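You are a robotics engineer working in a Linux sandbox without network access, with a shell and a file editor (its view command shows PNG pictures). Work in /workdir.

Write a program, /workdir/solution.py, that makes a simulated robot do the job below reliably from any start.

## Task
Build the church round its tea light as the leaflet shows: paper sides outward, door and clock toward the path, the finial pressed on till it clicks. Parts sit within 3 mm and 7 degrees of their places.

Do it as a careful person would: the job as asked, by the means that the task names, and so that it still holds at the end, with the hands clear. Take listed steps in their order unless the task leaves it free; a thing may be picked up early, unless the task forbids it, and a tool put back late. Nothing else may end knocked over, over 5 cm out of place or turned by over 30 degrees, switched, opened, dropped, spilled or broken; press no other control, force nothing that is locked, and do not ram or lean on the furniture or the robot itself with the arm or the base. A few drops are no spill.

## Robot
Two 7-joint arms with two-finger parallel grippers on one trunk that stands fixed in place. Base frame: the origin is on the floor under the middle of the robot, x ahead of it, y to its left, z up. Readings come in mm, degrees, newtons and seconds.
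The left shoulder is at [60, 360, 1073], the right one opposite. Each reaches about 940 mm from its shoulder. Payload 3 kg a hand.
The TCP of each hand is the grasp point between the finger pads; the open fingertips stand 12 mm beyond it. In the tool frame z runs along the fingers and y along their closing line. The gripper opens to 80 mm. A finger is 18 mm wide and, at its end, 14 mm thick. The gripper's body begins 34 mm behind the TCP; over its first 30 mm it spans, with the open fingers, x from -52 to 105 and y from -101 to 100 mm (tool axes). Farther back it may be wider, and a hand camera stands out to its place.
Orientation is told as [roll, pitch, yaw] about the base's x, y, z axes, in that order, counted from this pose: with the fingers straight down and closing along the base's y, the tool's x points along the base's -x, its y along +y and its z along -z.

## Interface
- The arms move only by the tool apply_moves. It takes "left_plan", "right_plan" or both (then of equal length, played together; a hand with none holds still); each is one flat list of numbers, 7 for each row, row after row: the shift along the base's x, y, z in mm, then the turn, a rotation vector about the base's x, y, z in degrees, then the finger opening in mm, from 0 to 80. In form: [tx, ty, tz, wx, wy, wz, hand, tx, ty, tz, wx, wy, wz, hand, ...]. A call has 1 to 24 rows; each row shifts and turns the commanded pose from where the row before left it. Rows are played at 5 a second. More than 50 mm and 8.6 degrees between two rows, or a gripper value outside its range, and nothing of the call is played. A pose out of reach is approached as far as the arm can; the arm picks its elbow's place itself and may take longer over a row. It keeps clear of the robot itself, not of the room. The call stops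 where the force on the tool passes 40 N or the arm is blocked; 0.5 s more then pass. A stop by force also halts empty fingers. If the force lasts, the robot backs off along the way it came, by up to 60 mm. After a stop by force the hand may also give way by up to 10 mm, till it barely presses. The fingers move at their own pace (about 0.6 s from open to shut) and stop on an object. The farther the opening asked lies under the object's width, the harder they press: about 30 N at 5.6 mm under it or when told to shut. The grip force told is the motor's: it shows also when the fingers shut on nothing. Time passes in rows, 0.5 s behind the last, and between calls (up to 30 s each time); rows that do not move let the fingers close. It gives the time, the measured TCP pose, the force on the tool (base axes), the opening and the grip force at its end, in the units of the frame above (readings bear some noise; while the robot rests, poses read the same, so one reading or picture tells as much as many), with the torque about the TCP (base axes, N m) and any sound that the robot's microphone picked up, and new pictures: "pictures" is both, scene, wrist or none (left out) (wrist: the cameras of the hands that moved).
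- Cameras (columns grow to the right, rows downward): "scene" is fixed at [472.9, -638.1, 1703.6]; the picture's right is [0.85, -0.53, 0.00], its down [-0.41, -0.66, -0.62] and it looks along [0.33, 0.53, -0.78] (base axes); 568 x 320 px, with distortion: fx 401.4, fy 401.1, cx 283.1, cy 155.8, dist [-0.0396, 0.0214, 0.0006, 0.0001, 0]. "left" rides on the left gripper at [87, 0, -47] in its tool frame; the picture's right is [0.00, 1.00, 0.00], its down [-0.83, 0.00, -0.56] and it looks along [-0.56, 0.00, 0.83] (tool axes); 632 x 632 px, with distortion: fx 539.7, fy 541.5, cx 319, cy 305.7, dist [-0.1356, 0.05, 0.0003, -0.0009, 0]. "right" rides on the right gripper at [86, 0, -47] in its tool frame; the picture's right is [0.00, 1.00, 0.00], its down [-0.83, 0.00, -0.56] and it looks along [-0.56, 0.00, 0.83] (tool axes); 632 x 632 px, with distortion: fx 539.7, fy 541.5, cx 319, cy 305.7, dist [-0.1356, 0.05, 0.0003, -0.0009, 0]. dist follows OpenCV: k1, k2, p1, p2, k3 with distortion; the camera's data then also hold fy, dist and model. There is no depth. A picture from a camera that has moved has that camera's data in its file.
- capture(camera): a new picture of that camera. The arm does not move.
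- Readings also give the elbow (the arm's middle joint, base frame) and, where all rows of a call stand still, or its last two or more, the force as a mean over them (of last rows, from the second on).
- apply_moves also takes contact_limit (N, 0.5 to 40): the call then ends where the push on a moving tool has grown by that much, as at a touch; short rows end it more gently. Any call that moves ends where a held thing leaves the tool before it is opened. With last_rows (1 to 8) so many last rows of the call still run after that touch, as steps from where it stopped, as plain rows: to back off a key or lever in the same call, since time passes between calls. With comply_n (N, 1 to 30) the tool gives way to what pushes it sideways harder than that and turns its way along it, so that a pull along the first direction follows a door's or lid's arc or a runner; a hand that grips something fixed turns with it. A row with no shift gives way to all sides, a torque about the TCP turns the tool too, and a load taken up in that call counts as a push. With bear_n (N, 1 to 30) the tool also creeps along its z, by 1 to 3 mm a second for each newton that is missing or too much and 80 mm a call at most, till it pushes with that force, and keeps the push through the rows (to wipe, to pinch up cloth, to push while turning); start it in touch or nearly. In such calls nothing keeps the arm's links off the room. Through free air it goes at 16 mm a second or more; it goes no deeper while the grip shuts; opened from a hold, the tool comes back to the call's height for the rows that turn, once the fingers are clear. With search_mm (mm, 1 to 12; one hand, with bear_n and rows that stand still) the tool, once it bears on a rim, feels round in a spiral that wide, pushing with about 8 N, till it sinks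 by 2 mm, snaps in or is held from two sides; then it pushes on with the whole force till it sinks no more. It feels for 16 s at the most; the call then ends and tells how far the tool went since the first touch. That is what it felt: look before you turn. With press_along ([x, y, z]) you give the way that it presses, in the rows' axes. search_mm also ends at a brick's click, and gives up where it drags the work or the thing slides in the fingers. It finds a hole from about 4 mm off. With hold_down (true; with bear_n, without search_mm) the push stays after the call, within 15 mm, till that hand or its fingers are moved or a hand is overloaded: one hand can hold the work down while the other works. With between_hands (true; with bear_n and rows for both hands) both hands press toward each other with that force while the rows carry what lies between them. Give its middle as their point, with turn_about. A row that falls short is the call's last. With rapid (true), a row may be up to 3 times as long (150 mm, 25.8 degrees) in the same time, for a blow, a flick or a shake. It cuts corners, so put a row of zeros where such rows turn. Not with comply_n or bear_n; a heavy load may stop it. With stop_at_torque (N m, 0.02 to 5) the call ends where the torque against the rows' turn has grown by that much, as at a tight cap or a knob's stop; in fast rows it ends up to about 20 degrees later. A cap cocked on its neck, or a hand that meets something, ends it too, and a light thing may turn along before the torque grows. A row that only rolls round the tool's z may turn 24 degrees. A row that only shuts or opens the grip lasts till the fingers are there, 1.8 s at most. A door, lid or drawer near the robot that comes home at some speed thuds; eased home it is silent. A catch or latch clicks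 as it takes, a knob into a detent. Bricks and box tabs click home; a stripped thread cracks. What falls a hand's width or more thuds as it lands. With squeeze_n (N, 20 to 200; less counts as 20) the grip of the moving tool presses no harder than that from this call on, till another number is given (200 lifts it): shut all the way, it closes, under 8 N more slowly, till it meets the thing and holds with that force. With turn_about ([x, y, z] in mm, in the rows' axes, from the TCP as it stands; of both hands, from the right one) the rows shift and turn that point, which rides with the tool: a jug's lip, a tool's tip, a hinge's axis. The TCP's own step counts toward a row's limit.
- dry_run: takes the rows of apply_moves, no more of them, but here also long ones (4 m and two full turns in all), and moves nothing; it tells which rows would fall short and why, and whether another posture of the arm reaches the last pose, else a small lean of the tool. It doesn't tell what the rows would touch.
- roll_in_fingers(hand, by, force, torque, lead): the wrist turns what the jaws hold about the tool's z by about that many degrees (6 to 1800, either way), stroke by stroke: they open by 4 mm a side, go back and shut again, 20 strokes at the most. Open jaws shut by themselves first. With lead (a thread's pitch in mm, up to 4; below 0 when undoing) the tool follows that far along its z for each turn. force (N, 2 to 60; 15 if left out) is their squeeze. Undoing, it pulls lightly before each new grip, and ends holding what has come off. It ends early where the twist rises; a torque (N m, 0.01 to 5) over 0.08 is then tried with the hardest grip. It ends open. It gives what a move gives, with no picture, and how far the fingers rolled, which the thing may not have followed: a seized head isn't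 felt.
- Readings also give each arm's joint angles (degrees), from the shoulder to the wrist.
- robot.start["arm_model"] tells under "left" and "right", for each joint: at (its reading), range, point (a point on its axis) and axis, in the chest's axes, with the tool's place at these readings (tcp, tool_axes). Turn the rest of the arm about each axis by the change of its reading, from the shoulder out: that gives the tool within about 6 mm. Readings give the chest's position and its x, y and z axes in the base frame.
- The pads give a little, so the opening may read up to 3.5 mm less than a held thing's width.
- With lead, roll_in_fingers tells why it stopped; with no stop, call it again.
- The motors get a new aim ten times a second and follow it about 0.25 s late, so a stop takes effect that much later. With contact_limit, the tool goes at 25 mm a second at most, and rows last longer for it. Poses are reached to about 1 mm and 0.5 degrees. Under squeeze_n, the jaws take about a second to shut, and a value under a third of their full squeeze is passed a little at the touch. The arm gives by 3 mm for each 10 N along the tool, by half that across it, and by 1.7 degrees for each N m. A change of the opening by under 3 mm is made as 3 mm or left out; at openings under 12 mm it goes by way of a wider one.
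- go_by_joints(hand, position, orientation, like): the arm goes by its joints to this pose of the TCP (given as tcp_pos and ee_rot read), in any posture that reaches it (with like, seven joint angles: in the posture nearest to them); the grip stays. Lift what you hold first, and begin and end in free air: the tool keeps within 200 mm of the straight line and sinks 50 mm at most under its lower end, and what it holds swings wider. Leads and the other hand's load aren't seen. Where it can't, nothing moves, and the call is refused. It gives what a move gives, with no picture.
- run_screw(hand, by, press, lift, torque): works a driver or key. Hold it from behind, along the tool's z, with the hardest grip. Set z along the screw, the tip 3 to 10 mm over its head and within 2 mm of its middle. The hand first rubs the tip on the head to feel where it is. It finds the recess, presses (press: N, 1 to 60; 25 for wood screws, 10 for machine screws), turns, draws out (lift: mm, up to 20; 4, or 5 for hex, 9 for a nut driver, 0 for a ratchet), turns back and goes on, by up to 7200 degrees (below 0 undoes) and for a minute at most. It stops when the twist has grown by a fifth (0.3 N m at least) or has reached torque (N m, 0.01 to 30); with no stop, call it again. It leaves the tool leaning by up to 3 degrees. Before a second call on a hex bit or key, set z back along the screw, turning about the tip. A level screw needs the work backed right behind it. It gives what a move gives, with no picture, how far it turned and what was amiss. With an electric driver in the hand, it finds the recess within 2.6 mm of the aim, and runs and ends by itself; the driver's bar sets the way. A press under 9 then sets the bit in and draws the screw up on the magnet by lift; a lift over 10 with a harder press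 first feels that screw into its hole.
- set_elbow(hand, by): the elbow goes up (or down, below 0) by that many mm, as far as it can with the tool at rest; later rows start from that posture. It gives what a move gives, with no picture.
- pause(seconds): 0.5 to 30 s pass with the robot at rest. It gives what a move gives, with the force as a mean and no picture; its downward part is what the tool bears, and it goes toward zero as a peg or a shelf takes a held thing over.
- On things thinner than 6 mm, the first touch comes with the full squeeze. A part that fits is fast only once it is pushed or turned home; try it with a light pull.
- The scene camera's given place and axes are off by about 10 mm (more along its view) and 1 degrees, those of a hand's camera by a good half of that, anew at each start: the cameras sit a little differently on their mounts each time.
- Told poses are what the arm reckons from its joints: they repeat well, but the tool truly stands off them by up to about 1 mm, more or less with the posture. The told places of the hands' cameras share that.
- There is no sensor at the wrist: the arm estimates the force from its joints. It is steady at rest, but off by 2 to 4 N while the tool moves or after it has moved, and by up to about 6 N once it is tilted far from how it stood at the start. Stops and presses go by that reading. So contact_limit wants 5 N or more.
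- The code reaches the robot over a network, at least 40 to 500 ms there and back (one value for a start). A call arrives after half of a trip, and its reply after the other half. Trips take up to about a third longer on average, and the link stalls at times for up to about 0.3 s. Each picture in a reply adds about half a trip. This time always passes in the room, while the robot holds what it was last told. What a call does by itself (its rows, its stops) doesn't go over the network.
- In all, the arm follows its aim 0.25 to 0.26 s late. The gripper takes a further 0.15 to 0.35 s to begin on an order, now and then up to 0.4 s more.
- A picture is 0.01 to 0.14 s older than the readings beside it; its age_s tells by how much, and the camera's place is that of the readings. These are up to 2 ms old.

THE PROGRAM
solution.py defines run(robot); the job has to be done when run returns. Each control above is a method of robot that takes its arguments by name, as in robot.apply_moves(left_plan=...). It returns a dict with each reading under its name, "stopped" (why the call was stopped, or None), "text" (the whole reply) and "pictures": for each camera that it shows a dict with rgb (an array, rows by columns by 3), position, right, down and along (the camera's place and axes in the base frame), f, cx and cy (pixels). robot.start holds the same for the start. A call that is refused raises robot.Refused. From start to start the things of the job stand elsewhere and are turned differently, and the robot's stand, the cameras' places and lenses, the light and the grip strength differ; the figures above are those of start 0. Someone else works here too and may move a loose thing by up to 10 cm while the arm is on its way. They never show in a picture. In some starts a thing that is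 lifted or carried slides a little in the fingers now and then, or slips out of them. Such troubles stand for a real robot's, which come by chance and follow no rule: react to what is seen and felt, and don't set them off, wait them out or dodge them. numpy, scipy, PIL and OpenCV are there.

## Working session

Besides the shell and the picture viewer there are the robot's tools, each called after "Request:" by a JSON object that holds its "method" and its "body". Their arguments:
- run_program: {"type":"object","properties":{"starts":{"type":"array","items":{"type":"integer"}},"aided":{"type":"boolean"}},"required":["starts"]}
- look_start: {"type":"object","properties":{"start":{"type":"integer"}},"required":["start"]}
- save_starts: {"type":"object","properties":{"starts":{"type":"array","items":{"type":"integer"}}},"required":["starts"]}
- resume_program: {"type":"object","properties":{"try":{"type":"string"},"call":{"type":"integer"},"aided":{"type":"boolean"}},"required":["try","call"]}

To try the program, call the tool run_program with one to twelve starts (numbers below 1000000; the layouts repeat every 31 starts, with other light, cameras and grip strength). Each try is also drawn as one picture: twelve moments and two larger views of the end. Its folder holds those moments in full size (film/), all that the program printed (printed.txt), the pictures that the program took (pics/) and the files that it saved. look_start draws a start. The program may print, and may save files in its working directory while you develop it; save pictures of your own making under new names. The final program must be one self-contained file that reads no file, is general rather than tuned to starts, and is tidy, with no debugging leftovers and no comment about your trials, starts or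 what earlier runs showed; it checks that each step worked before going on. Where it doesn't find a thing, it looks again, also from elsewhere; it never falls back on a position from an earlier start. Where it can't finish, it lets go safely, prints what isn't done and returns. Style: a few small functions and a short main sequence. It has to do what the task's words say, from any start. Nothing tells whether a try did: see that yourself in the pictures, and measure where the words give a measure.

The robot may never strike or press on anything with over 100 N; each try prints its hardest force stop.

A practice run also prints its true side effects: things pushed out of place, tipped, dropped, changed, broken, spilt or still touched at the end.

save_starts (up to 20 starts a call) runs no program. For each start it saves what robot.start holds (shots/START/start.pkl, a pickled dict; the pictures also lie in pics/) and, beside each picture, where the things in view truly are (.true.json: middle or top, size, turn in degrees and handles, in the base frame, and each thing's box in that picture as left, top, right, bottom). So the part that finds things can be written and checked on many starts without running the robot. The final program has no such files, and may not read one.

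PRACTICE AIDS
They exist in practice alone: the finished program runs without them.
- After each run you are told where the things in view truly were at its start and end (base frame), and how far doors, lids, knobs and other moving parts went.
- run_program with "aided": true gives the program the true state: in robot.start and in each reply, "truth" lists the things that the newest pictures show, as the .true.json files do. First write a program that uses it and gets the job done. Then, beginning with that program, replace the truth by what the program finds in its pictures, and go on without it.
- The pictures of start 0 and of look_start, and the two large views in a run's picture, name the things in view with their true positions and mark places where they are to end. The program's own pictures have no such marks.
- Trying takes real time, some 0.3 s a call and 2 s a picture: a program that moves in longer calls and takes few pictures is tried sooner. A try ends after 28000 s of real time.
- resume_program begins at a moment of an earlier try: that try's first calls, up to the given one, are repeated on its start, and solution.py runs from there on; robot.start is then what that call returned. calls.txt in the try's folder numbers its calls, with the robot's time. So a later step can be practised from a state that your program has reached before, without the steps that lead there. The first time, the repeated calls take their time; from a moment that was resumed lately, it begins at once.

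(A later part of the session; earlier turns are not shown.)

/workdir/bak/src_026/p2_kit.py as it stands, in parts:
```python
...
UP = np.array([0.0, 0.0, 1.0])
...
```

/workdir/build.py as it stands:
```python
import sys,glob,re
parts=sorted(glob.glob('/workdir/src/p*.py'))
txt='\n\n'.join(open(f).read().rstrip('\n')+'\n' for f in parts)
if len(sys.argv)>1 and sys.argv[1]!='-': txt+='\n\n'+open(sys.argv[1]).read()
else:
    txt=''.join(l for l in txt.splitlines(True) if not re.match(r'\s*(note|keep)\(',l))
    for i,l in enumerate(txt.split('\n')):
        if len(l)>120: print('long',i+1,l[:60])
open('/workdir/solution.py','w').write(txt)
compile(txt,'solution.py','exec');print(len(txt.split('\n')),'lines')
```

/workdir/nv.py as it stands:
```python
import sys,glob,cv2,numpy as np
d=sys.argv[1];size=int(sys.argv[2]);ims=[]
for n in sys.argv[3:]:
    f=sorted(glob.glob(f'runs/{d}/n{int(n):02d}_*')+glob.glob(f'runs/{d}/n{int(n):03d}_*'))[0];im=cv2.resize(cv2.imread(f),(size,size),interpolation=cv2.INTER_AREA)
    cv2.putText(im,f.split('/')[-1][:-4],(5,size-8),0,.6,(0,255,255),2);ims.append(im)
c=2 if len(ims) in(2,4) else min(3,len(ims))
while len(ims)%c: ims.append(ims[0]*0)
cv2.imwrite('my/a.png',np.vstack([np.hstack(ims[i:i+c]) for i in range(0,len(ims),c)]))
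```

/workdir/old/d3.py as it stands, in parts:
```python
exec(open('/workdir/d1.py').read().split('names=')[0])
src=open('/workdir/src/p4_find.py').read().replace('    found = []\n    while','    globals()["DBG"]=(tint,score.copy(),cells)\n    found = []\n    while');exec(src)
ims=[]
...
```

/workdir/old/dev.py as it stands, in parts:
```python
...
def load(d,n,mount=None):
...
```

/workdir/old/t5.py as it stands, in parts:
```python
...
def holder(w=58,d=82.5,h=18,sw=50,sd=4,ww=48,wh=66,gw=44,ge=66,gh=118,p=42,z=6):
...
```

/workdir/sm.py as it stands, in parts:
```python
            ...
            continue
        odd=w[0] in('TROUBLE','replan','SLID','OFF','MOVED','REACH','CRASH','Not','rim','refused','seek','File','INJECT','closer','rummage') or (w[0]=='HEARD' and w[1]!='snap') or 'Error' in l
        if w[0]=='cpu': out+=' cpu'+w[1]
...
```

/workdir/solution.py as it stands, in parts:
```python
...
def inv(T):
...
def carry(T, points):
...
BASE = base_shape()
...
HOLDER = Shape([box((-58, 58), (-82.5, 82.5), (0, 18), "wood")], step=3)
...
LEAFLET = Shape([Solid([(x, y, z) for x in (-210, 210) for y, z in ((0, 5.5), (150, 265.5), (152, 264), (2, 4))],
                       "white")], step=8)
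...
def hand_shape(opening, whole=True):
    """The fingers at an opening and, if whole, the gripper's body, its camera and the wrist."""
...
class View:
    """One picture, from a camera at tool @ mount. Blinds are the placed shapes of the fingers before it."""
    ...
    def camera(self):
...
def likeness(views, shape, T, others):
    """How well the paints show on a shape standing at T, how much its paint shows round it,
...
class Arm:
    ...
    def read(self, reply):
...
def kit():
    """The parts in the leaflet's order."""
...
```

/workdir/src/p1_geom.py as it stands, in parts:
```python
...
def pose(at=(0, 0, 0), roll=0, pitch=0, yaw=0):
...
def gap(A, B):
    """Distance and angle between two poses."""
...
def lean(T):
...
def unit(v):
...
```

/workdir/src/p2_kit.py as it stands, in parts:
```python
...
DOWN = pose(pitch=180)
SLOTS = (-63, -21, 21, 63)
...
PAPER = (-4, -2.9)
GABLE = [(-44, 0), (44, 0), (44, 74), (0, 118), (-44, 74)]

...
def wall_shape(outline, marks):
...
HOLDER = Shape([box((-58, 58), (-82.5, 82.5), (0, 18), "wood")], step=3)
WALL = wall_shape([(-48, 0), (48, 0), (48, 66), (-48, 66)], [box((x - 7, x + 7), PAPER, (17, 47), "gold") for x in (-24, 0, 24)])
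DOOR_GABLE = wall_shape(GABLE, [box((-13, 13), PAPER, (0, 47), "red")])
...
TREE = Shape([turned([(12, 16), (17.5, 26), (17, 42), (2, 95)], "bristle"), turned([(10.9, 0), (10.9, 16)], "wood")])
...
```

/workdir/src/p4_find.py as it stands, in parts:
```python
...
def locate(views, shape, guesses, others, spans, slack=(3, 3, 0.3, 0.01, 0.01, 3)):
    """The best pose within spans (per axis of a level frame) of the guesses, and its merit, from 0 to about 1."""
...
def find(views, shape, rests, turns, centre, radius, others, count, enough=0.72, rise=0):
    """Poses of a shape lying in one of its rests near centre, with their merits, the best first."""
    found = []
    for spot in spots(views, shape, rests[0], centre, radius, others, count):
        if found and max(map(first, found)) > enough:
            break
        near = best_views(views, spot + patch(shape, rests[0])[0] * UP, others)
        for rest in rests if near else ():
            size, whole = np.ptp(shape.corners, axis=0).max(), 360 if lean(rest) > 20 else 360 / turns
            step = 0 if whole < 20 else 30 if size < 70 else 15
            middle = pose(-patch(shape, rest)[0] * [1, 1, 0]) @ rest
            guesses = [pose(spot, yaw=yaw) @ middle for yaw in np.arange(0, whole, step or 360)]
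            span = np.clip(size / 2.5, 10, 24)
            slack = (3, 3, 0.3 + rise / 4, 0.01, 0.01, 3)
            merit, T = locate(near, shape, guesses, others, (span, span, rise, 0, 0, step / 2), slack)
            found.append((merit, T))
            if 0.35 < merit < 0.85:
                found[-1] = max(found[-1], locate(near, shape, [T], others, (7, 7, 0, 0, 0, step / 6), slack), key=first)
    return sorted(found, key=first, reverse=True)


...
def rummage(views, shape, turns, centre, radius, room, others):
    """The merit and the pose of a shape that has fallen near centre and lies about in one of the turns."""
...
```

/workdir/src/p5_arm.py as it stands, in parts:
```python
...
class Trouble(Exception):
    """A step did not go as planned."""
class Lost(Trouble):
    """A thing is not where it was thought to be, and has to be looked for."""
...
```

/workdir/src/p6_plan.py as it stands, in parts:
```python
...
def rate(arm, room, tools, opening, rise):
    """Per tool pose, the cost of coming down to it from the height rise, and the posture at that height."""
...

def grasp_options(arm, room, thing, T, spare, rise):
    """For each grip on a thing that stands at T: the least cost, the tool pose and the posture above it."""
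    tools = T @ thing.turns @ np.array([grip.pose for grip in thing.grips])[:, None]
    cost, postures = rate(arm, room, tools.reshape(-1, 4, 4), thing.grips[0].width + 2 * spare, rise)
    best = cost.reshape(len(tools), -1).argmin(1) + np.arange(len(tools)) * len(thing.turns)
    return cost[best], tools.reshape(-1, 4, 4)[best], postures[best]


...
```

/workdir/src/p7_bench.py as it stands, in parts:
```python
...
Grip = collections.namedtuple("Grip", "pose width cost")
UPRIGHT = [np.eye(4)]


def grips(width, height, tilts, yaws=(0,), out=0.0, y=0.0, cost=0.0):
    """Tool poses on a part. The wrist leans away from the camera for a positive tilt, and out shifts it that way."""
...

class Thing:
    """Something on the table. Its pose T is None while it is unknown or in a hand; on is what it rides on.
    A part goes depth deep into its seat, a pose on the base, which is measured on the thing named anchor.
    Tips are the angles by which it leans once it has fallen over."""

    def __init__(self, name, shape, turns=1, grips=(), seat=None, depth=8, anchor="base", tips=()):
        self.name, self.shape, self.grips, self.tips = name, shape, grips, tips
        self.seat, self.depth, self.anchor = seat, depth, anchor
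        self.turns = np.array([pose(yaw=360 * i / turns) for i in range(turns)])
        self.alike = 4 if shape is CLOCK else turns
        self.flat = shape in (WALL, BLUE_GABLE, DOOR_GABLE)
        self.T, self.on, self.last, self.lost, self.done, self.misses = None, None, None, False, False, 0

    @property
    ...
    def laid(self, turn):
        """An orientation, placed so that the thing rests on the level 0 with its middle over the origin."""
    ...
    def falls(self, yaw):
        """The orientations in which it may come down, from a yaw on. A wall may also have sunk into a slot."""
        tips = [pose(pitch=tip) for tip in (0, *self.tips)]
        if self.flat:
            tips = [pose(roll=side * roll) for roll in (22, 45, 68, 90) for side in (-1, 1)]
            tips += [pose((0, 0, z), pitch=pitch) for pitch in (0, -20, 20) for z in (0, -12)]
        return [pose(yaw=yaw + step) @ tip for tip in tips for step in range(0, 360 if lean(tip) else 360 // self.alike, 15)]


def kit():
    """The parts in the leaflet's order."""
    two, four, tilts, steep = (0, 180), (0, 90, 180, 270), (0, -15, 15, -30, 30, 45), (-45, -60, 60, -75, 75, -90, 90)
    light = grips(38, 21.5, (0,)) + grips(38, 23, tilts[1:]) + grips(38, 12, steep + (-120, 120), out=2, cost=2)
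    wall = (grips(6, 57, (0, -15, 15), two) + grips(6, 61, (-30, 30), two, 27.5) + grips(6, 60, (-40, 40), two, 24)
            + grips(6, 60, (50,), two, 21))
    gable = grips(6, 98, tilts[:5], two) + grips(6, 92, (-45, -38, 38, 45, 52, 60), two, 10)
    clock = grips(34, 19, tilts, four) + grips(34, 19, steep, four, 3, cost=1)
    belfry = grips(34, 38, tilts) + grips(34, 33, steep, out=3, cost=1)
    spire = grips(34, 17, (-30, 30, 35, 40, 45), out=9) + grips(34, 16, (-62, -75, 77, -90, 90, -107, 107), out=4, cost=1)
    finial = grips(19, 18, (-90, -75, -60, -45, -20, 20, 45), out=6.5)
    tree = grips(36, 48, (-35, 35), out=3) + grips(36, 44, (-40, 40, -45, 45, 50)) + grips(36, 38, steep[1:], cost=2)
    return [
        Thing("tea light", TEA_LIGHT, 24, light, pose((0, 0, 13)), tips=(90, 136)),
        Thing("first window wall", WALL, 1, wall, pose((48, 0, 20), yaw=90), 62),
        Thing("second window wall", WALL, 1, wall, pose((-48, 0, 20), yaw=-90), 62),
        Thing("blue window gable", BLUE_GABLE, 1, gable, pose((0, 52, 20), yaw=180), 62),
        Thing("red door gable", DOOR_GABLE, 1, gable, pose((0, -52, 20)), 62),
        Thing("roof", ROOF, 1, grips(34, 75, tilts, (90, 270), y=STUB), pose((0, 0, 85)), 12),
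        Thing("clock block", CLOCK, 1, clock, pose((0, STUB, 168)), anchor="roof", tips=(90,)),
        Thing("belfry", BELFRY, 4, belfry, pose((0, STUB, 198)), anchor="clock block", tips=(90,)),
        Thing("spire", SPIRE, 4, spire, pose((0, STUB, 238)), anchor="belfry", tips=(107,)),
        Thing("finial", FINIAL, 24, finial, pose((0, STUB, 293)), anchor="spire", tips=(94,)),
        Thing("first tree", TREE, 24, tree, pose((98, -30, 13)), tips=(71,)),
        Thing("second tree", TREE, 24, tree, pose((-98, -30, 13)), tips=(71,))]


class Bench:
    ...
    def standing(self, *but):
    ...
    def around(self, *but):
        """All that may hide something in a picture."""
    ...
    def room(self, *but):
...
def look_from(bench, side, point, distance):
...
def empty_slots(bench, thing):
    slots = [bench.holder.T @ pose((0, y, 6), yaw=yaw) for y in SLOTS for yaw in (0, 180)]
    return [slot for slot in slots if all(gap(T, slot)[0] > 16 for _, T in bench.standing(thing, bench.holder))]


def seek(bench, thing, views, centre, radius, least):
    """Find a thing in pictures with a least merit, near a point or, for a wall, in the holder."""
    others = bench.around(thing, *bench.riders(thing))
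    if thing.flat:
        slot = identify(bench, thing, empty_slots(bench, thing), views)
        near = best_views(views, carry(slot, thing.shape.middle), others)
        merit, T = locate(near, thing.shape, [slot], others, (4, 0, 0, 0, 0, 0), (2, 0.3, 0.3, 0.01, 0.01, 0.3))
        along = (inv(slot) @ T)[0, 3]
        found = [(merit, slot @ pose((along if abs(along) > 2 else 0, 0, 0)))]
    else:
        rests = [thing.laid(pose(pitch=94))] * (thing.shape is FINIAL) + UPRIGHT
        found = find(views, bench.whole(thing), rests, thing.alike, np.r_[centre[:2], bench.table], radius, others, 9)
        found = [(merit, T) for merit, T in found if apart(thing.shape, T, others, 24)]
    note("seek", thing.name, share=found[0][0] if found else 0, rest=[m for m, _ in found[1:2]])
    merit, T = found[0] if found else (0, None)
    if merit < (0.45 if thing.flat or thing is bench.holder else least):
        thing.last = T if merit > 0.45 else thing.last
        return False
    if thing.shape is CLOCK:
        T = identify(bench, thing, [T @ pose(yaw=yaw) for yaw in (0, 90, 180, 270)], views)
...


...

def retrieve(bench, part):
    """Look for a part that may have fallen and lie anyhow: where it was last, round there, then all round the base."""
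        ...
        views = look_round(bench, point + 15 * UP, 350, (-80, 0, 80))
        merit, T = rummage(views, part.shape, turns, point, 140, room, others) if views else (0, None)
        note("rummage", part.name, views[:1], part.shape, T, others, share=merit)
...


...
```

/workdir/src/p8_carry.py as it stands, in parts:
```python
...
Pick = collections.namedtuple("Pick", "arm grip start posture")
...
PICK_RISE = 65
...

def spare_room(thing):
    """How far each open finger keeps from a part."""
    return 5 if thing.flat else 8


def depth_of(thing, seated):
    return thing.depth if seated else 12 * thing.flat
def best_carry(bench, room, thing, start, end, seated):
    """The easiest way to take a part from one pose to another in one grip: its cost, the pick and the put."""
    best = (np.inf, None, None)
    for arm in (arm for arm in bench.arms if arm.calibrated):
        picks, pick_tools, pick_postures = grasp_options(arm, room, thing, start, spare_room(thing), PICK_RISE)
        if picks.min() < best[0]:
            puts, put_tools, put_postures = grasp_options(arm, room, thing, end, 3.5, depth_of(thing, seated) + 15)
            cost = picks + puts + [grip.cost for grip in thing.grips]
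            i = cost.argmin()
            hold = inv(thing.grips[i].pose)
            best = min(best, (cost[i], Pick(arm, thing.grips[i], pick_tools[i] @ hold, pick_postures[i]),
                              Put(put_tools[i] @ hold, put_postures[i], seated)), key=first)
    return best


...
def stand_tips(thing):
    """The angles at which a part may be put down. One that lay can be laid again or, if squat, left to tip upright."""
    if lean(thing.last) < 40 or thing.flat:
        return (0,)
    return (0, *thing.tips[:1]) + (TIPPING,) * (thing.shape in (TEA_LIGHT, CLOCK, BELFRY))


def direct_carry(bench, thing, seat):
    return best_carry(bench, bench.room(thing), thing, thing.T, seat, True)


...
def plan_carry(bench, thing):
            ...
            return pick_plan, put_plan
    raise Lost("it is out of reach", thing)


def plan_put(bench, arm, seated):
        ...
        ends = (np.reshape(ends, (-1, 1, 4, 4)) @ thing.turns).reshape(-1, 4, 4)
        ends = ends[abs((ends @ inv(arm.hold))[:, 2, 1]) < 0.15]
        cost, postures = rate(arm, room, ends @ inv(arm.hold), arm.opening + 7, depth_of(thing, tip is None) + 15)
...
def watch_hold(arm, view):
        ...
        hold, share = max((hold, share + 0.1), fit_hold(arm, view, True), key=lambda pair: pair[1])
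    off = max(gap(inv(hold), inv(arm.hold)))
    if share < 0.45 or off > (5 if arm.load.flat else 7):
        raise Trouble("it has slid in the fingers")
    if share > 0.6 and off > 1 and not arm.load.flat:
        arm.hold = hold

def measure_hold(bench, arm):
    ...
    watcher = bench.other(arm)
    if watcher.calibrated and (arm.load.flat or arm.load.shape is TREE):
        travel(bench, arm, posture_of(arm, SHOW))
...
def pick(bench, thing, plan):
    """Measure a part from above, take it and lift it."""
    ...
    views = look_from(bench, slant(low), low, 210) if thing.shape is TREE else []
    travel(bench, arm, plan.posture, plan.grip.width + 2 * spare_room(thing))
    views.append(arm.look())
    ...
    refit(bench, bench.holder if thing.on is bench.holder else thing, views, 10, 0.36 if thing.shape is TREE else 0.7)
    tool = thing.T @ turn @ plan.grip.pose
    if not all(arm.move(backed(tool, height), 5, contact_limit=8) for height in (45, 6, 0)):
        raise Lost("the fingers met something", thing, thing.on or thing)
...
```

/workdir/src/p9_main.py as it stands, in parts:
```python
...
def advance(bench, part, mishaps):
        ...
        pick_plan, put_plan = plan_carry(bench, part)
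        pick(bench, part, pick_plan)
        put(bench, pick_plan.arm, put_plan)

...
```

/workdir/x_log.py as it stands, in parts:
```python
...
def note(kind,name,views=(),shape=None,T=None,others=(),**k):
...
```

```bash
cd /workdir; python3 sm.py 031 | cut -c1-1100; for s in 200 201 202 203 204 206 207; do tail -4 runs/031_start$s/log.txt | tr '\n' '|' | sed 's/  */ /g'; echo; done
```

```text
031_start200:
  finial@383r75.0 snap cpu94
031_start201:
  blue gable@175r60.0 via
  finial@422r60.0 snap cpu97
031_start202:
  finial@369r60.0 snap cpu91
031_start203:
  blue gable@174l15.0 via
  roof@274r0.0 |MOVED church roof [792. -301. 955.] [853. -276. 955.] t0 call 283 |!283 the roof is not where it was |42 rummage 0.93 |43 closer 0.92 0.0 [852.2 -276. 910.6]
  finial@444r60.0 snap cpu140
031_start204:
  finial@381r60.0 snap cpu93
031_start205:
  tea light@38r30.0 via |MOVED battery tea light [171. -559. 928.] [144. -802. 928.] t0 call 59
  tea light@59r15.0 |!67 the tea light is not where it was |21 rummage 0.91 |22 closer 0.86 0.0 [144.3 -801.5 910.4]
  tea light@102r15.0 |MOVED finial [126. -746. 925.] [190. -744. 920.] t94 call 118
  first wall@145r30.0 |!157 it slipped out of the fingers |30 rummage 0.93 |31 closer 0.93 11.45 [448.7 -341.6 925.8]
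  clock block@355r15.0 |HEARD thud 368 |!368 it slipped out of the fingers |MOVED clock block [286. -825. 929.] [149. -790. 927.] t90 call 373 |53 rummage 0.86 |54 closer 0.86 90.0 [130.5 -788.8 927.] |!394 it is out of reach |55 rummage 0.93 |56 closer 0.87 90.0 [130.4 -788.8 927.] |!425 it is out of reach |57 rummage 0.9 |58 closer 0.87 90.0 [130.4 -788.9 927.3]
  clock block@456r90.0 via |MOVED clock block [149. -790. 927.] [196. -714. 927.] t90 call 478 |OFF [0.4 -0.3 -0.5] t90
  clock block@478r45.0 |!487 the fingers met something |61 rummage 0.95 |62 closer 0.89 90.0 [176.6 -712.8 927.1]
  clock block@517r45.0 |!525 the fingers met something |64 rummage 0.93 |65 closer 0.89 90.0 [176.6 -713. 926.9]
  clock block@555r45.0 |!563 the fingers met something |67 rummage 0.93 |68 closer 0.88 90.0 [176.6 -712.6 927.2]
  clock block@593r45.0 |!601 the fingers met something |70 rummage 0.94 |71 closer 0.9 90.0 [176.5 -712.8 926.9]
  clock block@631r45.0 |!639 the fingers met something |73 rummage 0.92 |74 closer 0.88 90.0 [176.7 -712.6 927.]
  clock block@669r45.0 |!677 the fingers met something |Not done: clock block, belfry, spire, finial, first tree, second tree (clock block: the fingers met something). cpu547
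031_start206:
  finial@385r60.0 snap
  first tree@427l35.0 |SLID [0.3 0.7 -0.2] t2 0 cpu92
031_start207:
  blue gable@187l0.0 via
  finial@438r90.0 snap
  first tree@478l35.0 via
  second tree@557l35.0 |rim 0.64 6.9 |SLID [0.5 2.2 0.] t0 0 cpu111
 72 measure 0.61 0.63 [0. 0.5] | 73 measure 0.88 0.6 [0.4 0.2] | 74 measure 0.51 0.85 [1.5 0.3] |cpu 94|
 71 measure 0.63 0.84 [0.6 0.1] | 72 measure 0.91 0.63 [0.5 0. ] | 73 measure 0.55 0.84 [0.9 0.1] |cpu 97|
 68 measure 0.62 0.82 [1.3 0.1] | 69 measure 0.85 0.63 [1.2 0.1] | 70 measure 0.46 0.85 [1.1 0.1] |cpu 91|
 73 measure 0.67 0.66 [0.2 0.6] | 74 measure 0.88 0.61 [0.6 0.2] | 75 measure 0.56 0.85 [0.9 0.1] |cpu 140|
 75 measure 0.7 0.8 [1.3 0.1] | 76 measure 0.87 0.62 [0.8 0.2] | 77 measure 0.43 0.86 [1.9 0.1] |cpu 93|
 72 measure 0.5 0.83 [1.5 0.3] | 73 measure 0.84 0.58 [0.6 0.2] | 74 measure 0.46 0.82 [0.2 0.1] |cpu 92|
 79 measure 0.57 0.81 [0.6 0.3] | 80 measure 0.91 0.62 [1.2 0.3] | 81 measure 0.52 0.84 [1.9 0.1] |cpu 111|
```

```bash
cd /workdir && grep -v truth runs/031_start205/moves.txt | sed -n '102,118p;478,490p' | cut -c1-210; ls runs/031_start205 | grep "n0[2][2-5]\|n05[4-9]\|n060" | tr '\n' ' '; python3 nv.py 031_start205 420 23 24 54 59 60 62
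```

```text
102 apply right 304.8 [114.4, -852.2, 1097.6] [-0.1, -0.1, 60.0] [-78.0, -10.1, -5.5, 126.0, -0.9, 64.1, -143.0] 79.6 [1.1, 0.1, 0.2]  
103 apply right 322.6 [114.4, -852.2, 1097.6] [-0.1, -0.1, 60.0] [-78.0, -10.1, -5.5, 126.0, -0.9, 64.1, -143.0] 53.7 [1.1, 0.2, 0.1]  
104 go_by right 324.9 [144.6, -801.2, 1108.8] [-0.3, -14.8, 94.9] [-72.5, -9.5, -7.0, 121.3, 0.7, 82.8, -174.2] 53.7 [1.6, -0.5, -0.3]  
105 go_by right 326.2 [144.3, -801.6, 1057.7] [-0.3, -15.0, 94.8] [-71.9, -7.2, -7.7, 126.5, 0.8, 75.5, -174.5] 53.7 [2.1, -0.2, 0.2]  
106 apply right 329.5 [143.8, -801.6, 998.6] [-0.3, -14.9, 94.8] [-71.2, -3.3, -8.6, 131.4, 1.3, 66.7, -175.1] 53.7 [1.0, -0.4, 0.1]  
107 apply right 330.7 [143.8, -801.6, 998.8] [-0.3, -14.9, 94.8] [-71.2, -3.4, -8.6, 131.4, 1.3, 66.7, -175.1] 53.7 [0.9, -0.6, 0.0]  
108 apply right 332.8 [144.4, -801.0, 978.4] [0.4, -15.1, 95.0] [-70.9, -1.5, -8.7, 132.6, 1.0, 64.0, -175.0] 53.7 [0.7, -1.8, 2.6]  
109 apply right 335.2 [144.5, -801.6, 939.7] [0.3, -15.1, 94.9] [-70.5, 2.4, -9.0, 134.4, 1.7, 58.4, -175.6] 53.7 [-0.1, -0.4, 0.8]  
110 apply right 336.5 [144.7, -802.0, 934.0] [-0.1, -14.7, 95.0] [-70.5, 2.8, -9.1, 134.9, 2.2, 57.1, -176.1] 53.7 [1.0, -1.7, 0.8]  
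111 apply right 338.4 [144.6, -801.8, 934.1] [0.0, -14.7, 95.0] [-70.5, 2.8, -9.1, 134.9, 2.2, 57.1, -176.1] 36.5 [1.1, -1.6, 0.7]  
112 apply right 340.7 [144.7, -801.3, 998.9] [0.0, -15.4, 95.0] [-69.9, -3.1, -9.7, 131.0, 1.0, 67.4, -175.0] 36.5 [0.7, -1.3, 0.0]  
113 apply right 342.7 [144.1, -801.6, 1069.0] [0.0, -15.4, 95.0] [-69.2, -7.6, -10.3, 125.1, 0.2, 77.7, -174.2] 36.5 [1.1, -0.6, -1.6]  
114 go_by right 344.4 [143.8, -801.9, 1118.9] [0.0, -15.4, 95.0] [-68.5, -9.4, -10.7, 119.5, -0.1, 85.0, -173.8] 36.5 [1.3, -0.4, 0.0]  
115 go_by right 346.7 [338.0, -482.7, 1119.4] [0.1, -14.9, 135.1] [-29.8, -36.7, 2.5, 143.8, 5.7, 87.2, -164.1] 36.5 [0.7, 0.3, 1.8]  
116 go_by right 347.9 [338.4, -483.1, 1069.5] [0.1, -14.8, 135.0] [-26.7, -35.0, 0.1, 150.0, 4.6, 79.1, -163.1] 36.5 [-1.2, -0.2, 1.3]  
117 apply right 352.7 [338.5, -483.2, 968.9] [-0.3, -15.1, 135.1] [-25.2, -26.5, -1.4, 159.6, 5.1, 61.3, -164.4] 36.5 [1.3, 1.1, 0.5]  
118 apply right 354.0 [338.5, -483.6, 969.6] [-0.3, -15.1, 135.1] [-25.2, -26.6, -1.4, 159.5, 5.1, 61.4, -164.4] 36.5 [1.0, 1.0, -0.2]  
478 apply right 1146.7 [195.7, -712.9, 985.4] [0.1, 0.1, -2.7] [-66.8, -22.6, -2.2, 155.9, -1.3, 46.8, -65.3] 42.5 [-0.1, -1.1, -1.6]  
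479 apply right 1149.4 [195.4, -712.9, 1064.9] [0.1, 0.1, -2.7] [-65.9, -29.7, -2.8, 149.0, -1.7, 60.8, -64.9] 42.5 [0.6, 0.9, 0.3]  
480 apply right 1150.8 [195.4, -712.8, 1064.9] [0.1, 0.1, -2.7] [-65.9, -29.7, -2.8, 149.0, -1.7, 60.8, -64.9] 50.6 [0.4, 0.8, 0.6]  
481 go_by right 1152.6 [195.8, -712.6, 1115.0] [0.1, 0.1, -2.7] [-65.3, -32.0, -3.2, 143.2, -1.9, 68.9, -64.6] 50.6 [0.6, -0.3, -0.3]  
482 go_by right 1154.5 [195.5, -713.5, 1115.6] [0.2, 44.9, -2.2] [-51.5, -14.7, 0.2, 130.4, -32.3, 96.4, -43.3] 50.6 [0.9, 0.4, 1.2]  
483 go_by right 1155.7 [195.8, -713.7, 1065.7] [0.2, 45.0, -2.2] [-51.3, -11.8, -0.6, 134.6, -32.5, 90.2, -39.7] 50.6 [0.4, 0.6, -0.3]  
484 apply right 1159.5 [195.8, -713.8, 995.4] [0.3, 44.9, -2.2] [-51.2, -5.9, -1.7, 139.1, -33.5, 81.1, -34.8] 50.6 [-0.6, 1.1, 1.1]  
485 apply right 1160.8 [195.6, -713.9, 995.6] [-0.2, 45.0, -2.5] [-51.2, -5.9, -1.7, 139.1, -33.7, 81.1, -34.5] 50.6 [-0.7, -0.1, 1.8]  
486 apply right 1163.0 [196.1, -713.3, 974.8] [-0.1, 45.1, -2.5] [-51.1, -3.7, -1.9, 140.0, -34.1, 78.5, -32.9] 50.6 [-0.5, 1.2, 2.3]  
487 apply right 1165.6 [196.0, -713.8, 942.9] [-0.3, 45.1, -3.2] [-51.1, 0.2, -2.5, 140.7, -34.8, 74.6, -30.2] 50.6 [1.3, 0.9, 1.9]  stopped in row 8 (right hand): the force on the tool changed by as much as wa
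488 apply right 1167.0 [196.2, -713.6, 943.1] [-0.3, 45.1, -3.2] [-51.1, 0.2, -2.5, 140.7, -34.7, 74.6, -30.2] 60.5 [1.8, 0.7, 1.8]  
489 apply right 1168.5 [195.8, -713.4, 972.5] [-0.3, 45.0, -3.1] [-50.6, -3.4, -2.5, 140.0, -34.0, 78.3, -32.4] 60.5 [-0.5, 0.7, 0.0]  
490 apply right 1171.0 [196.3, -713.5, 1062.6] [-0.3, 45.0, -3.1] [-49.5, -11.5, -2.4, 134.8, -32.7, 90.1, -38.7] 60.5 [-0.5, 0.6, 0.4]  
n022_closer_tea_light.jpg n023_measure_tea_light.jpg n024_hold_tea_light.jpg n025_measure_base.jpg n054_closer_clock_block.jpg n055_rummage_clock_block.jpg n056_closer_clock_block.jpg n057_rummage_clock_block.jpg n058_closer_clock_block.jpg n059_measure_clock_block.jpg n060_measure_clock_block.jpg 
```

View /workdir/my/a.png

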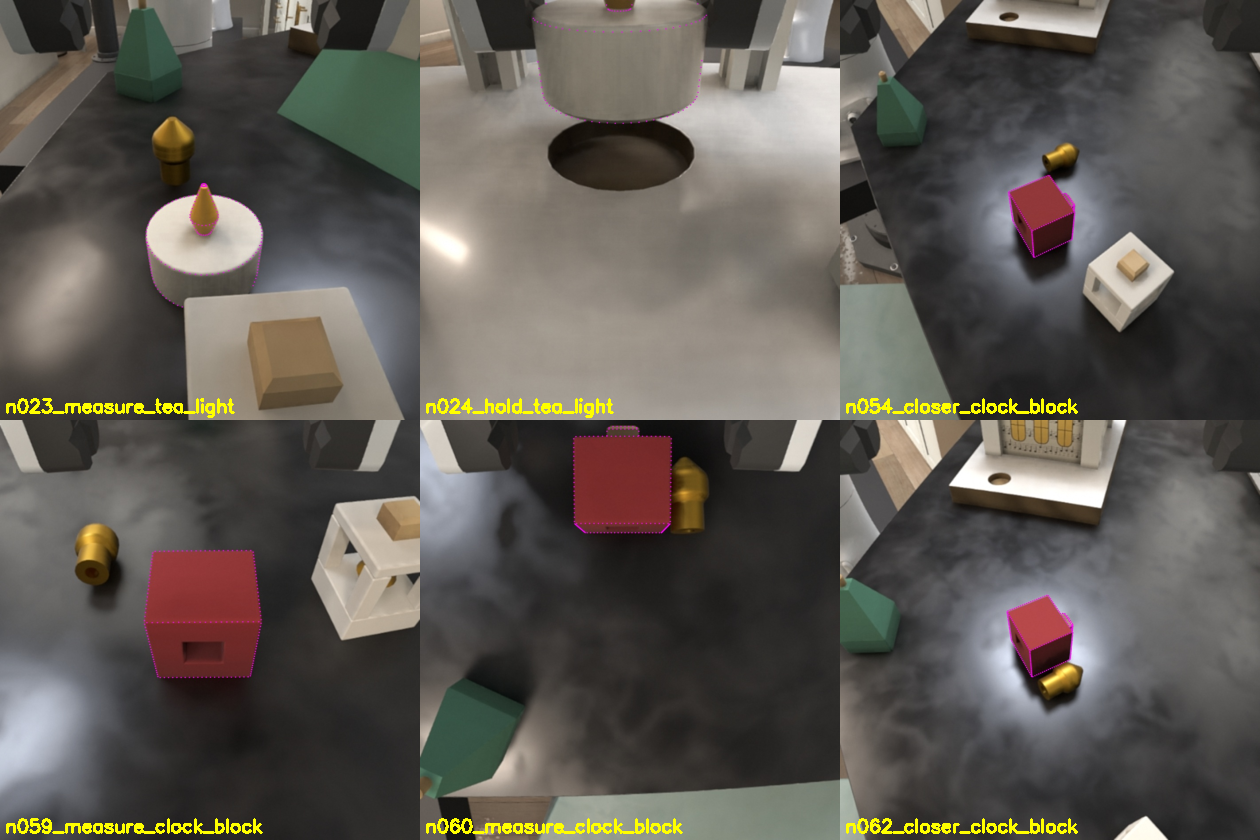

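```bash
cd /workdir && cat > /tmp/a.py <<'E'
import pickle,numpy as np,re,glob,sys
src=open('/workdir/solution.py').read().split('import sys,pickle')[0]
exec(src)
shapes={t.name:t.shape for t in kit()};shapes.update({'base':BASE,'wall holder':HOLDER,'leaflet':LEAFLET})
rows=[]
for d in sorted(glob.glob('/workdir/runs/031*')+glob.glob('/workdir/runs/025*')):
    for k in pickle.load(open(d+'/kept.pkl','rb')):
        if k['when']!='pick': continue
        v=View(k['pic'],k['vtool'],k['mount'],[(hand_shape(round(k['opening']),False),k['vtool'])])
        th=[(n,T) for n,T in k['things'] if T is not None];B=dict(th)['base']
        for n,T in th:
            if n in('base','wall holder','leaflet') or 'wall' in n or 'gable' in n or abs(carry(inv(B),T[:3,3])[:2]).max()<105 and T[2,3]>B[2,3]+10: continue
            p,h,s=likeness([v],shapes[n],T,[(shapes[m],U) for m,U in th if m!=n])
            if s>.5: rows.append((round(p,2),round(s,2),n,d[-12:],k['n'],round(np.linalg.norm(T[:3,3]-v.camera[:3,3]))))
rows.sort();print(len(rows));[print(r) for r in rows[:14]]
E
python3 /tmp/a.py; grep -n -B1 -A3 "TROUBLE tea light" runs/031_start205/log.txt | cut -c1-150; python3 nv.py 031_start205 400 19 20
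```

```text
283
(np.float64(0.0), np.float64(1.0), 'clock block', '025_start119', 47, 148)
(np.float64(0.0), np.float64(1.0), 'finial', '031_start205', 59, 136)
(np.float64(0.0), np.float64(1.0), 'finial', '031_start205', 60, 171)
(np.float64(0.0), np.float64(1.0), 'finial', '031_start205', 63, 170)
(np.float64(0.0), np.float64(1.0), 'finial', '031_start205', 66, 170)
(np.float64(0.0), np.float64(1.0), 'finial', '031_start205', 69, 170)
(np.float64(0.0), np.float64(1.0), 'finial', '031_start205', 72, 170)
(np.float64(0.0), np.float64(1.0), 'finial', '031_start205', 75, 170)
(np.float64(0.02), np.float64(0.87), 'belfry', '031_start204', 25, 724)
(np.float64(0.13), np.float64(1.0), 'roof', '031_start203', 41, 214)
(np.float64(0.16), np.float64(0.62), 'roof', '031_start204', 25, 670)
(np.float64(0.31), np.float64(1.0), 'second tree', '031_start201', 34, 330)
(np.float64(0.32), np.float64(1.0), 'first tree', '025_start114', 67, 150)
(np.float64(0.33), np.float64(1.0), 'first tree', '031_start207', 69, 149)
19-  20 measure 0.69 0.65 [0.6 0.6] 
20:TROUBLE tea light 67 the tea light is not where it was
21-  21 rummage 0.91 
22-  22 closer 0.86 0.0 [ 144.3 -801.5  910.4] 
23-plan tea light 102 r 3.33 15.0 False
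```

View /workdir/my/a.png

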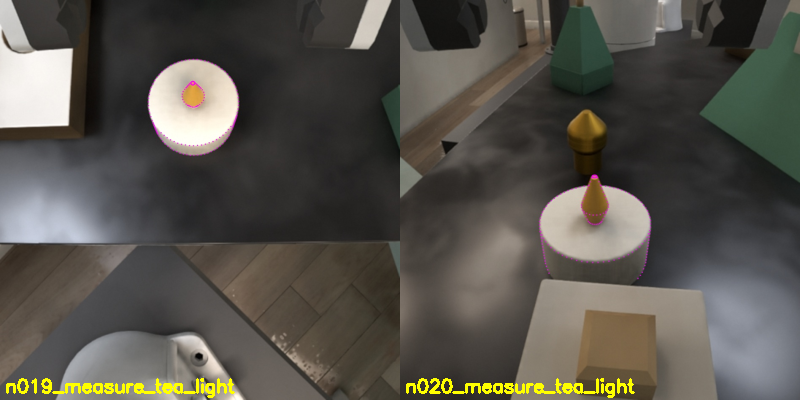

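```bash
cd /workdir && cat > ed.py <<'E'
def sub(p,a,b):
    p='/workdir/'+p;s=open(p).read();assert s.count(a)==1,(p,a,s.count(a));open(p,'w').write(s.replace(a,b))
E
python3 - <<'E'
from ed import sub
sub('src/p2_kit.py',"""GABLE = [""","""OBLONG = [(-48, 0), (48, 0), (48, 66), (-48, 66)]
GABLE = [""")
sub('src/p2_kit.py',"wall_shape([(-48, 0), (48, 0), (48, 66), (-48, 66)], [","wall_shape(OBLONG, [")
sub('src/p4_find.py',"""                found[-1] = max(found[-1], locate(near, shape, [T], others, (7, 7, 0, 0, 0, step / 6), slack), key=first)
""","""                finer = locate(near, shape, [T], others, (7, 7, 0, 0, 0, step / 6), slack)
                found[-1] = max(found[-1], finer, key=first)
""")
sub('src/p6_plan.py','''def grasp_options(arm, room, thing, T, spare, rise):
    """For each grip on a thing that stands at T: the least cost, the tool pose and the posture above it."""
    tools = T @ thing.turns @ np.array([grip.pose for grip in thing.grips])[:, None]
    cost, postures = rate(arm, room, tools.reshape(-1, 4, 4), thing.grips[0].width + 2 * spare, rise)
    best = cost.reshape(len(tools), -1).argmin(1) + np.arange(len(tools)) * len(thing.turns)
''','''def grasp_options(arm, room, choice, poses, spare, rise):
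    """For each grip of a choice, on a part that counts as standing at any of the poses: the least cost,
    the tool pose and the posture above it."""
    tools = poses @ np.array([grip.pose for grip in choice])[:, None]
    cost, postures = rate(arm, room, tools.reshape(-1, 4, 4), min(80, choice[0].width + 2 * spare), rise)
    best = cost.reshape(len(tools), -1).argmin(1) + np.arange(len(tools)) * len(poses)
''')
sub('src/p7_bench.py','''class Thing:''','''def corner_grips(outline):
    """Grips by the faces, at all the corners of a wall."""
    corners = np.array([(x, 0, z) for x, z in outline], float)
    outs = unit(unit(corners - np.roll(corners, 1, 0)) + unit(corners - np.roll(corners, -1, 0)))
    return [Grip(pose(corner - 14 * out, pitch=np.degrees(np.arctan2(out[0], out[2])) + tilt) @ DOWN @ turn, 6, 1)
            for corner, out in zip(corners, outs) for tilt in (-45, -22, 0, 22, 45) for turn in HALF_TURNS]


def edge_grips(width, places, out):
    """Grips across a wall that lies on a face, closing along the z of one of the places, the tips near the table."""
    depths = {tilt: np.dot((9, 0, 12), abs(pose(pitch=tilt)[2, :3])) - 2 for tilt in (0, -22, 22, -45, 45)}
    return [Grip(place @ pose(roll=roll) @ grip.pose, width, grip.cost) for place in places for roll in (-90, 90)
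            for tilt, depth in depths.items() for grip in grips(width, depth, [tilt], (0, 180), out)]


class Thing:''')
sub('src/p7_bench.py',"""UPRIGHT = [np.eye(4)]
""","""UPRIGHT = [np.eye(4)]
HALF_TURNS = [pose(), pose(yaw=180)]
""")
sub('src/p7_bench.py','''        self.T, self.on, self.last, self.lost, self.done, self.misses = None, None, None, False, False, 0
''','''        self.spare = 5 if self.flat else 8
        self.T, self.on, self.last, self.lost, self.done, self.misses = None, None, None, False, False, 0
''')
sub('src/p7_bench.py','''    Tips are the angles by which it leans once it has fallen over."""''','''    Tips are the angles by which it leans once it has fallen over. Each open finger keeps a spare room from it."""''')
sub('src/p7_bench.py','''        if self.flat:
            tips = [pose(roll=side * roll) for roll in (22, 45, 68, 90) for side in (-1, 1)]
            tips += [pose((0, 0, z), pitch=pitch) for pitch in (0, -20, 20) for z in (0, -12)]
        return [pose(yaw=yaw + step) @ tip for tip in tips for step in range(0, 360 if lean(tip) else 360 // self.alike, 15)]
''','''        if self.flat:
            tips = [pose(roll=roll) @ tip for tip in tips for roll in (0, -25, 25, -55, 55)]
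            tips += [pose(roll=roll) for roll in (-90, -72, 72, 90)] + [pose(pitch=-20), pose(pitch=20)]
            tips += [pose((0, 0, -12), pitch=pitch) for pitch in (0, -20, 20, -90, 90)]
        return [pose(yaw=yaw + step) @ tip
                for tip in tips for step in range(0, 360 if lean(tip) else 360 // self.alike, 15)]

    def grips_at(self, T):
        """The grips to choose from when it lies at T."""
        if not self.flat or lean(T) < 8:
            return self.grips
        if abs(T[2, 1]) < 0.72:
            return self.grips + corner_grips(OBLONG if self.shape is WALL else GABLE)
        if self.shape is WALL:
            return edge_grips(66, [pose((0, 0, 33))], 25)
        return edge_grips(72, [pose((side * 13.4, 0, 88.1), pitch=side * 112.5) for side in (-1, 1)], 0)
''')
sub('src/p7_bench.py','''    spire = grips(34, 17, (-30, 30, 35, 40, 45), out=9) + grips(34, 16, (-62, -75, 77, -90, 90, -107, 107), out=4, cost=1)
''','''    spire = (grips(34, 17, (-30, 30, 35, 40, 45), out=9)
             + grips(34, 16, (-62, -75, 77, -90, 90, -107, 107), out=4, cost=1))
''')
sub('src/p7_bench.py','''wall, pose((48, 0, 20), yaw=90), 62),''','''wall, pose((48, 0, 20), yaw=90), 62, tips=(-90, 90, 180)),''')
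sub('src/p7_bench.py','''wall, pose((-48, 0, 20), yaw=-90), 62),''','''wall, pose((-48, 0, 20), yaw=-90), 62, tips=(-90, 90, 180)),''')
sub('src/p7_bench.py','''gable, pose((0, 52, 20), yaw=180), 62),''','''gable, pose((0, 52, 20), yaw=180), 62, tips=(-90, 90, -135, 135)),''')
sub('src/p7_bench.py','''gable, pose((0, -52, 20)), 62),''','''gable, pose((0, -52, 20)), 62, tips=(-90, 90, -135, 135)),''')
sub('src/p7_bench.py','''    slots = [bench.holder.T @ pose((0, y, 6), yaw=yaw) for y in SLOTS for yaw in (0, 180)]
    return [slot for slot in slots if all(gap(T, slot)[0] > 16 for _, T in bench.standing(thing, bench.holder))]
''','''    slots = [bench.holder.T @ pose((0, y, 6)) @ turn for y in SLOTS for turn in HALF_TURNS]
    taken = [inv(bench.holder.T) @ T @ pose(shape.middle) for shape, T in bench.standing(thing, bench.holder)]
    return [slot for slot in slots if all(abs(T[0, 3]) > 60 or abs(T[1, 3] - (inv(bench.holder.T) @ slot)[1, 3]) > 16 for T in taken)]
''')
sub('src/p7_bench.py','''    slots = [bench.holder.T @ pose((0, y, 6)) @ turn for y in SLOTS for turn in HALF_TURNS]
    taken = [inv(bench.holder.T) @ T @ pose(shape.middle) for shape, T in bench.standing(thing, bench.holder)]
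    return [slot for slot in slots if all(abs(T[0, 3]) > 60 or abs(T[1, 3] - (inv(bench.holder.T) @ slot)[1, 3]) > 16 for T in taken)]
''','''    taken = [carry(inv(bench.holder.T) @ T, shape.middle) for shape, T in bench.standing(thing, bench.holder)]
    free = [slot for slot in SLOTS if all(abs(x) > 60 or abs(y - slot) > 16 for x, y, _ in taken)]
    return [bench.holder.T @ pose((0, slot, 6)) @ turn for slot in free for turn in HALF_TURNS]
''')
sub('src/p7_bench.py','''def retrieve(''','''def take_stock(bench, views):
    """Count those loose parts as lost that are not where the pictures should show them."""
    for part in bench.parts:
        if part.T is not None and part.on is None and not part.lost:
            near = [view for view in views if gap(view.camera, part.T)[0] < 520]
            paint, _, sight = likeness(near, part.shape, part.T, bench.around(part))
            part.lost = sight > 0.6 and paint < 0.15
            note("gone" if part.lost else "base", part.name, what=part.name)


def retrieve(''')
sub('src/p7_bench.py','''        merit, T = rummage(views, part.shape, turns, point, 140,''','''        take_stock(bench, views)
        merit, T = rummage(views, part.shape, turns, point, 140,''')
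sub('src/p8_carry.py','''def spare_room(thing):
    """How far each open finger keeps from a part."""
    return 5 if thing.flat else 8


''','')
sub('src/p8_carry.py','''    best = (np.inf, None, None)
    for arm in (arm for arm in bench.arms if arm.calibrated):
        picks, pick_tools, pick_postures = grasp_options(arm, room, thing, start, spare_room(thing), PICK_RISE)
        if picks.min() < best[0]:
            puts, put_tools, put_postures = grasp_options(arm, room, thing, end, 3.5, depth_of(thing, seated) + 15)
            cost = picks + puts + [grip.cost for grip in thing.grips]
            i = cost.argmin()
            hold = inv(thing.grips[i].pose)
            best = min(best, (cost[i], Pick(arm, thing.grips[i], pick_tools[i] @ hold, pick_postures[i]),
''','''    best, choice, rise = (np.inf, None, None), thing.grips_at(start), depth_of(thing, seated) + 15
    for arm in (arm for arm in bench.arms if arm.calibrated):
        picks, pick_tools, pick_postures = grasp_options(arm, room, choice, start @ thing.turns, thing.spare, PICK_RISE)
        if picks.min() < best[0]:
            puts, put_tools, put_postures = grasp_options(arm, room, choice, end @ thing.turns, 3.5, rise)
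            cost = picks + puts + [grip.cost for grip in choice]
            i = cost.argmin()
            hold = inv(choice[i].pose)
            best = min(best, (cost[i], Pick(arm, choice[i], pick_tools[i] @ hold, pick_postures[i]),
''')
sub('src/p8_carry.py','''    if thing.flat:
        return empty_slots(bench, thing)
''','''    if thing.flat:
        rest = thing.laid(pose(pitch=tip)) @ pose((0, 0, 16 * (tip != 0 and thing.shape is not WALL)))
        return [slot @ rest for slot in empty_slots(bench, thing)]
''')
sub('src/p8_carry.py','''    if lean(thing.last) < 40 or thing.flat:
        return (0,)
    return (0, *thing.tips[:1])''','''    if lean(thing.last) < 40:
        return (0,)
    return (0, *thing.tips[:1 + thing.flat])''')
sub('src/p8_carry.py','''    return best_carry(bench, bench.room(thing), thing, thing.T, seat, True)
''','''    """The carry straight to the seat, for which a grip by a wall's edges is not sure enough."""
    if thing.flat and thing.grips_at(thing.T)[0].width > 6:
        return np.inf, None, None
    return best_carry(bench, bench.room(thing), thing, thing.T, seat, True)
''')
sub('src/p8_carry.py','''    raise Lost("it is out of reach", thing)''','''    thing.spare = 4
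    raise Lost("it is out of reach", thing)''')
sub('src/p8_carry.py','''[:, 2, 1]) < 0.15]''','''[:, 2, 1]) < 0.45]''')
sub('src/p8_carry.py','''    off = max(gap(inv(hold), inv(arm.hold)))
    if share < 0.45 or off > (5 if arm.load.flat else 7):
        raise Trouble("it has slid in the fingers")
    if share > 0.6 and off > 1 and not arm.load.flat:
''','''    off, edge_on = max(gap(inv(hold), inv(arm.hold))), arm.opening < 10
    if share < 0.45 or off > (5 if edge_on else 7):
        raise Trouble("it has slid in the fingers")
    if share > 0.6 and off > 1 and not edge_on:
''')
sub('src/p8_carry.py','''(arm.load.flat or arm.load.shape is TREE)''','''(arm.opening < 10 or arm.load.shape is TREE)''')
sub('src/p8_carry.py','''plan.grip.width + 2 * spare_room(thing))''','''plan.grip.width + 2 * thing.spare)''')
sub('src/p8_carry.py','''    tool = thing.T @ turn @ plan.grip.pose
''','''    take_stock(bench, views)
    if any(part.lost for part in bench.parts):
        raise Trouble("a part has been moved")
    tool = thing.T @ turn @ plan.grip.pose
''')
sub('src/p9_main.py','''        pick(bench, part, pick_plan)
''','''        if not put_plan.seated:
            take_stock(bench, look_from(bench, UP, put_plan.end[:3, 3], 400))
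        pick(bench, part, pick_plan)
''')
sub('sm.py',"'INJECT',","'INJECT','gone',")
E
python3 build.py; cat t7.py; cat x_drop.py
```

```text
1839 lines
import os;os.environ['OMP_NUM_THREADS']=os.environ['OPENBLAS_NUM_THREADS']='1'
from dev import *
rng=np.random.default_rng(int(sys.argv[1]))
for name in sys.argv[3:]:
  out=name+':';t0=time.time()
  for n in range(int(sys.argv[2])):
    s=int(rng.integers(31));b=layout(s)
    if b.holder.T is None or b.base.T is None: continue
    p=[q for q in b.parts if name in q.name][0]
    if p.T is None: continue
    for q in b.parts[:b.parts.index(p)]: b.shift(q,b.base.T@q.seat);q.done=True
    for q in b.parts:
        if q.T is None or (q.shape is p.shape and q is not p and not q.done): q.done=True
    room=b.room(p)
    while True:
        T=pose(np.r_[p.T[:2,3]+rng.normal(0,55,2),910],yaw=rng.uniform(0,360))@p.laid(pose(pitch=p.tips[0])@pose(yaw=90*rng.integers(4)*(p.shape is CLOCK)))
        if not room.hits(carry(raised(T,2),skins(p.shape.solids,4))[None],1)[0]: break
    b.shift(p,T);out+=f' {s}'
    try:
        for _ in range(4):
            a,u=plan_carry(b,p);k=LOG[-1][1];out+=f'{a.arm.name[0].upper()}{k["tilt"]}/{k["cost"]:.0f}'+('' if u.seated else f'>{lean(u.end):.0f}>')
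            E=u.end
            if abs(lean(E)-24)<5: E=pose(np.r_[E[:2,3],910])@p.laid(twist(np.r_[0,0,0,unit(np.cross(E[:3,2],UP))*lean(E)])@E)
            b.shift(p,E)
            if u.seated: break
    except Trouble as e:
        out+='XXX'
        for sp in(8,5,3): out+=str([int((grasp_options(a,room,p,p.T,sp,65)[0]<99).sum()) for a in b.arms])
        H=room.maps[0];im=cv2.applyColorMap(np.clip((H-910)*3,0,255).astype('u1'),cv2.COLORMAP_JET)
        for so in p.shape.solids: cv2.fillConvexPoly(im,cv2.convexHull((carry(p.T,so.corners)[:,:2]-room.origin)[:,::-1].astype('i4')),(255,255,255))
        c=(p.middle[:2]-room.origin)[::-1];cv2.imwrite(f'/tmp/xxx_{name[:4]}{n}.png',cv2.getRectSubPix(im,(300,300),tuple(c))[::-1,::-1])
  print(out,f'{time.time()-t0:.0f}s',flush=True)
def run(robot):
    rng=np.random.default_rng(seed_of(robot));R=Dropper(robot);bench=Bench(R);data=[]
    try:
        survey(bench)
        for i in [0,*rng.permutation([1,2,3,4])[:3],6,7,8,10,11,5]:
            part=bench.parts[i];DROPS[part.name]=[rng.uniform(40,290)];T0=part.T
            try:
                a,u=plan_carry(bench,part);T0=part.T;pick(bench,part,a);travel(bench,a.arm,u.posture);R.left=1;a.arm.go(raised(a.arm.aim,5));print('no drop')
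            except Trouble as e:
                if 'slipped' not in str(e):
                    print('TROUBLE',e);back_off(bench);part.done=True;R.left=None;continue
            part.done=True;back_off(bench);p=np.r_[part.last[:2],bench.table+15];views=[];truth={}
            d=unit(p*[1,1,0]);s=np.cross(d,UP)
            for side in(UP,UP-d,UP+s,UP-s):
                views+=look_from(bench,side,p,330)
                for t in LAST['truth']:
                    if 'size' in t: truth[t['name'],tuple(np.round(np.array(t['centre'])/6))]=t
            nm={'tea light':'battery tea light','roof':'church roof'}.get(part.name,'snowy tree' if part.shape is TREE else 'window wall' if part.shape is WALL else part.name)
            c=[t for t in truth.values() if t['name']==nm and all(np.linalg.norm(t['centre']-carry(o.T,o.shape.middle))>6 for o in bench.parts if o.T is not None)]
            t=min(c,key=lambda t:np.linalg.norm((t['centre']-part.last)[:2])) if c else None
            print('DROP',part.name,'tilt',round(180-lean(a.grip.pose)),'from',np.round(part.last-carry(T0,part.shape.middle)),'->',t and (np.round(t['centre']-np.r_[part.last[:2],910]),t['tilt'],t.get('foot_top_z')))
            data.append(dict(name=part.name,last=part.last,T0=T0,true=t,truth=list(truth.values()),things=[(t.name,None if t.T is None else t.T.copy()) for t in bench.things],
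               views=[dict(pic=dict(rgb=v.rgb,f=v.focal[0],fy=v.focal[1],cx=v.centre[0],cy=v.centre[1],dist=v.dist),vtool=v.tool,tool=v.tool,mount=v.mount.copy(),opening=80) for v in views]))
    except Exception: print('CRASH',traceback.format_exc()[-700:])
    pickle.dump(data,open('drops.pkl','wb'))
```

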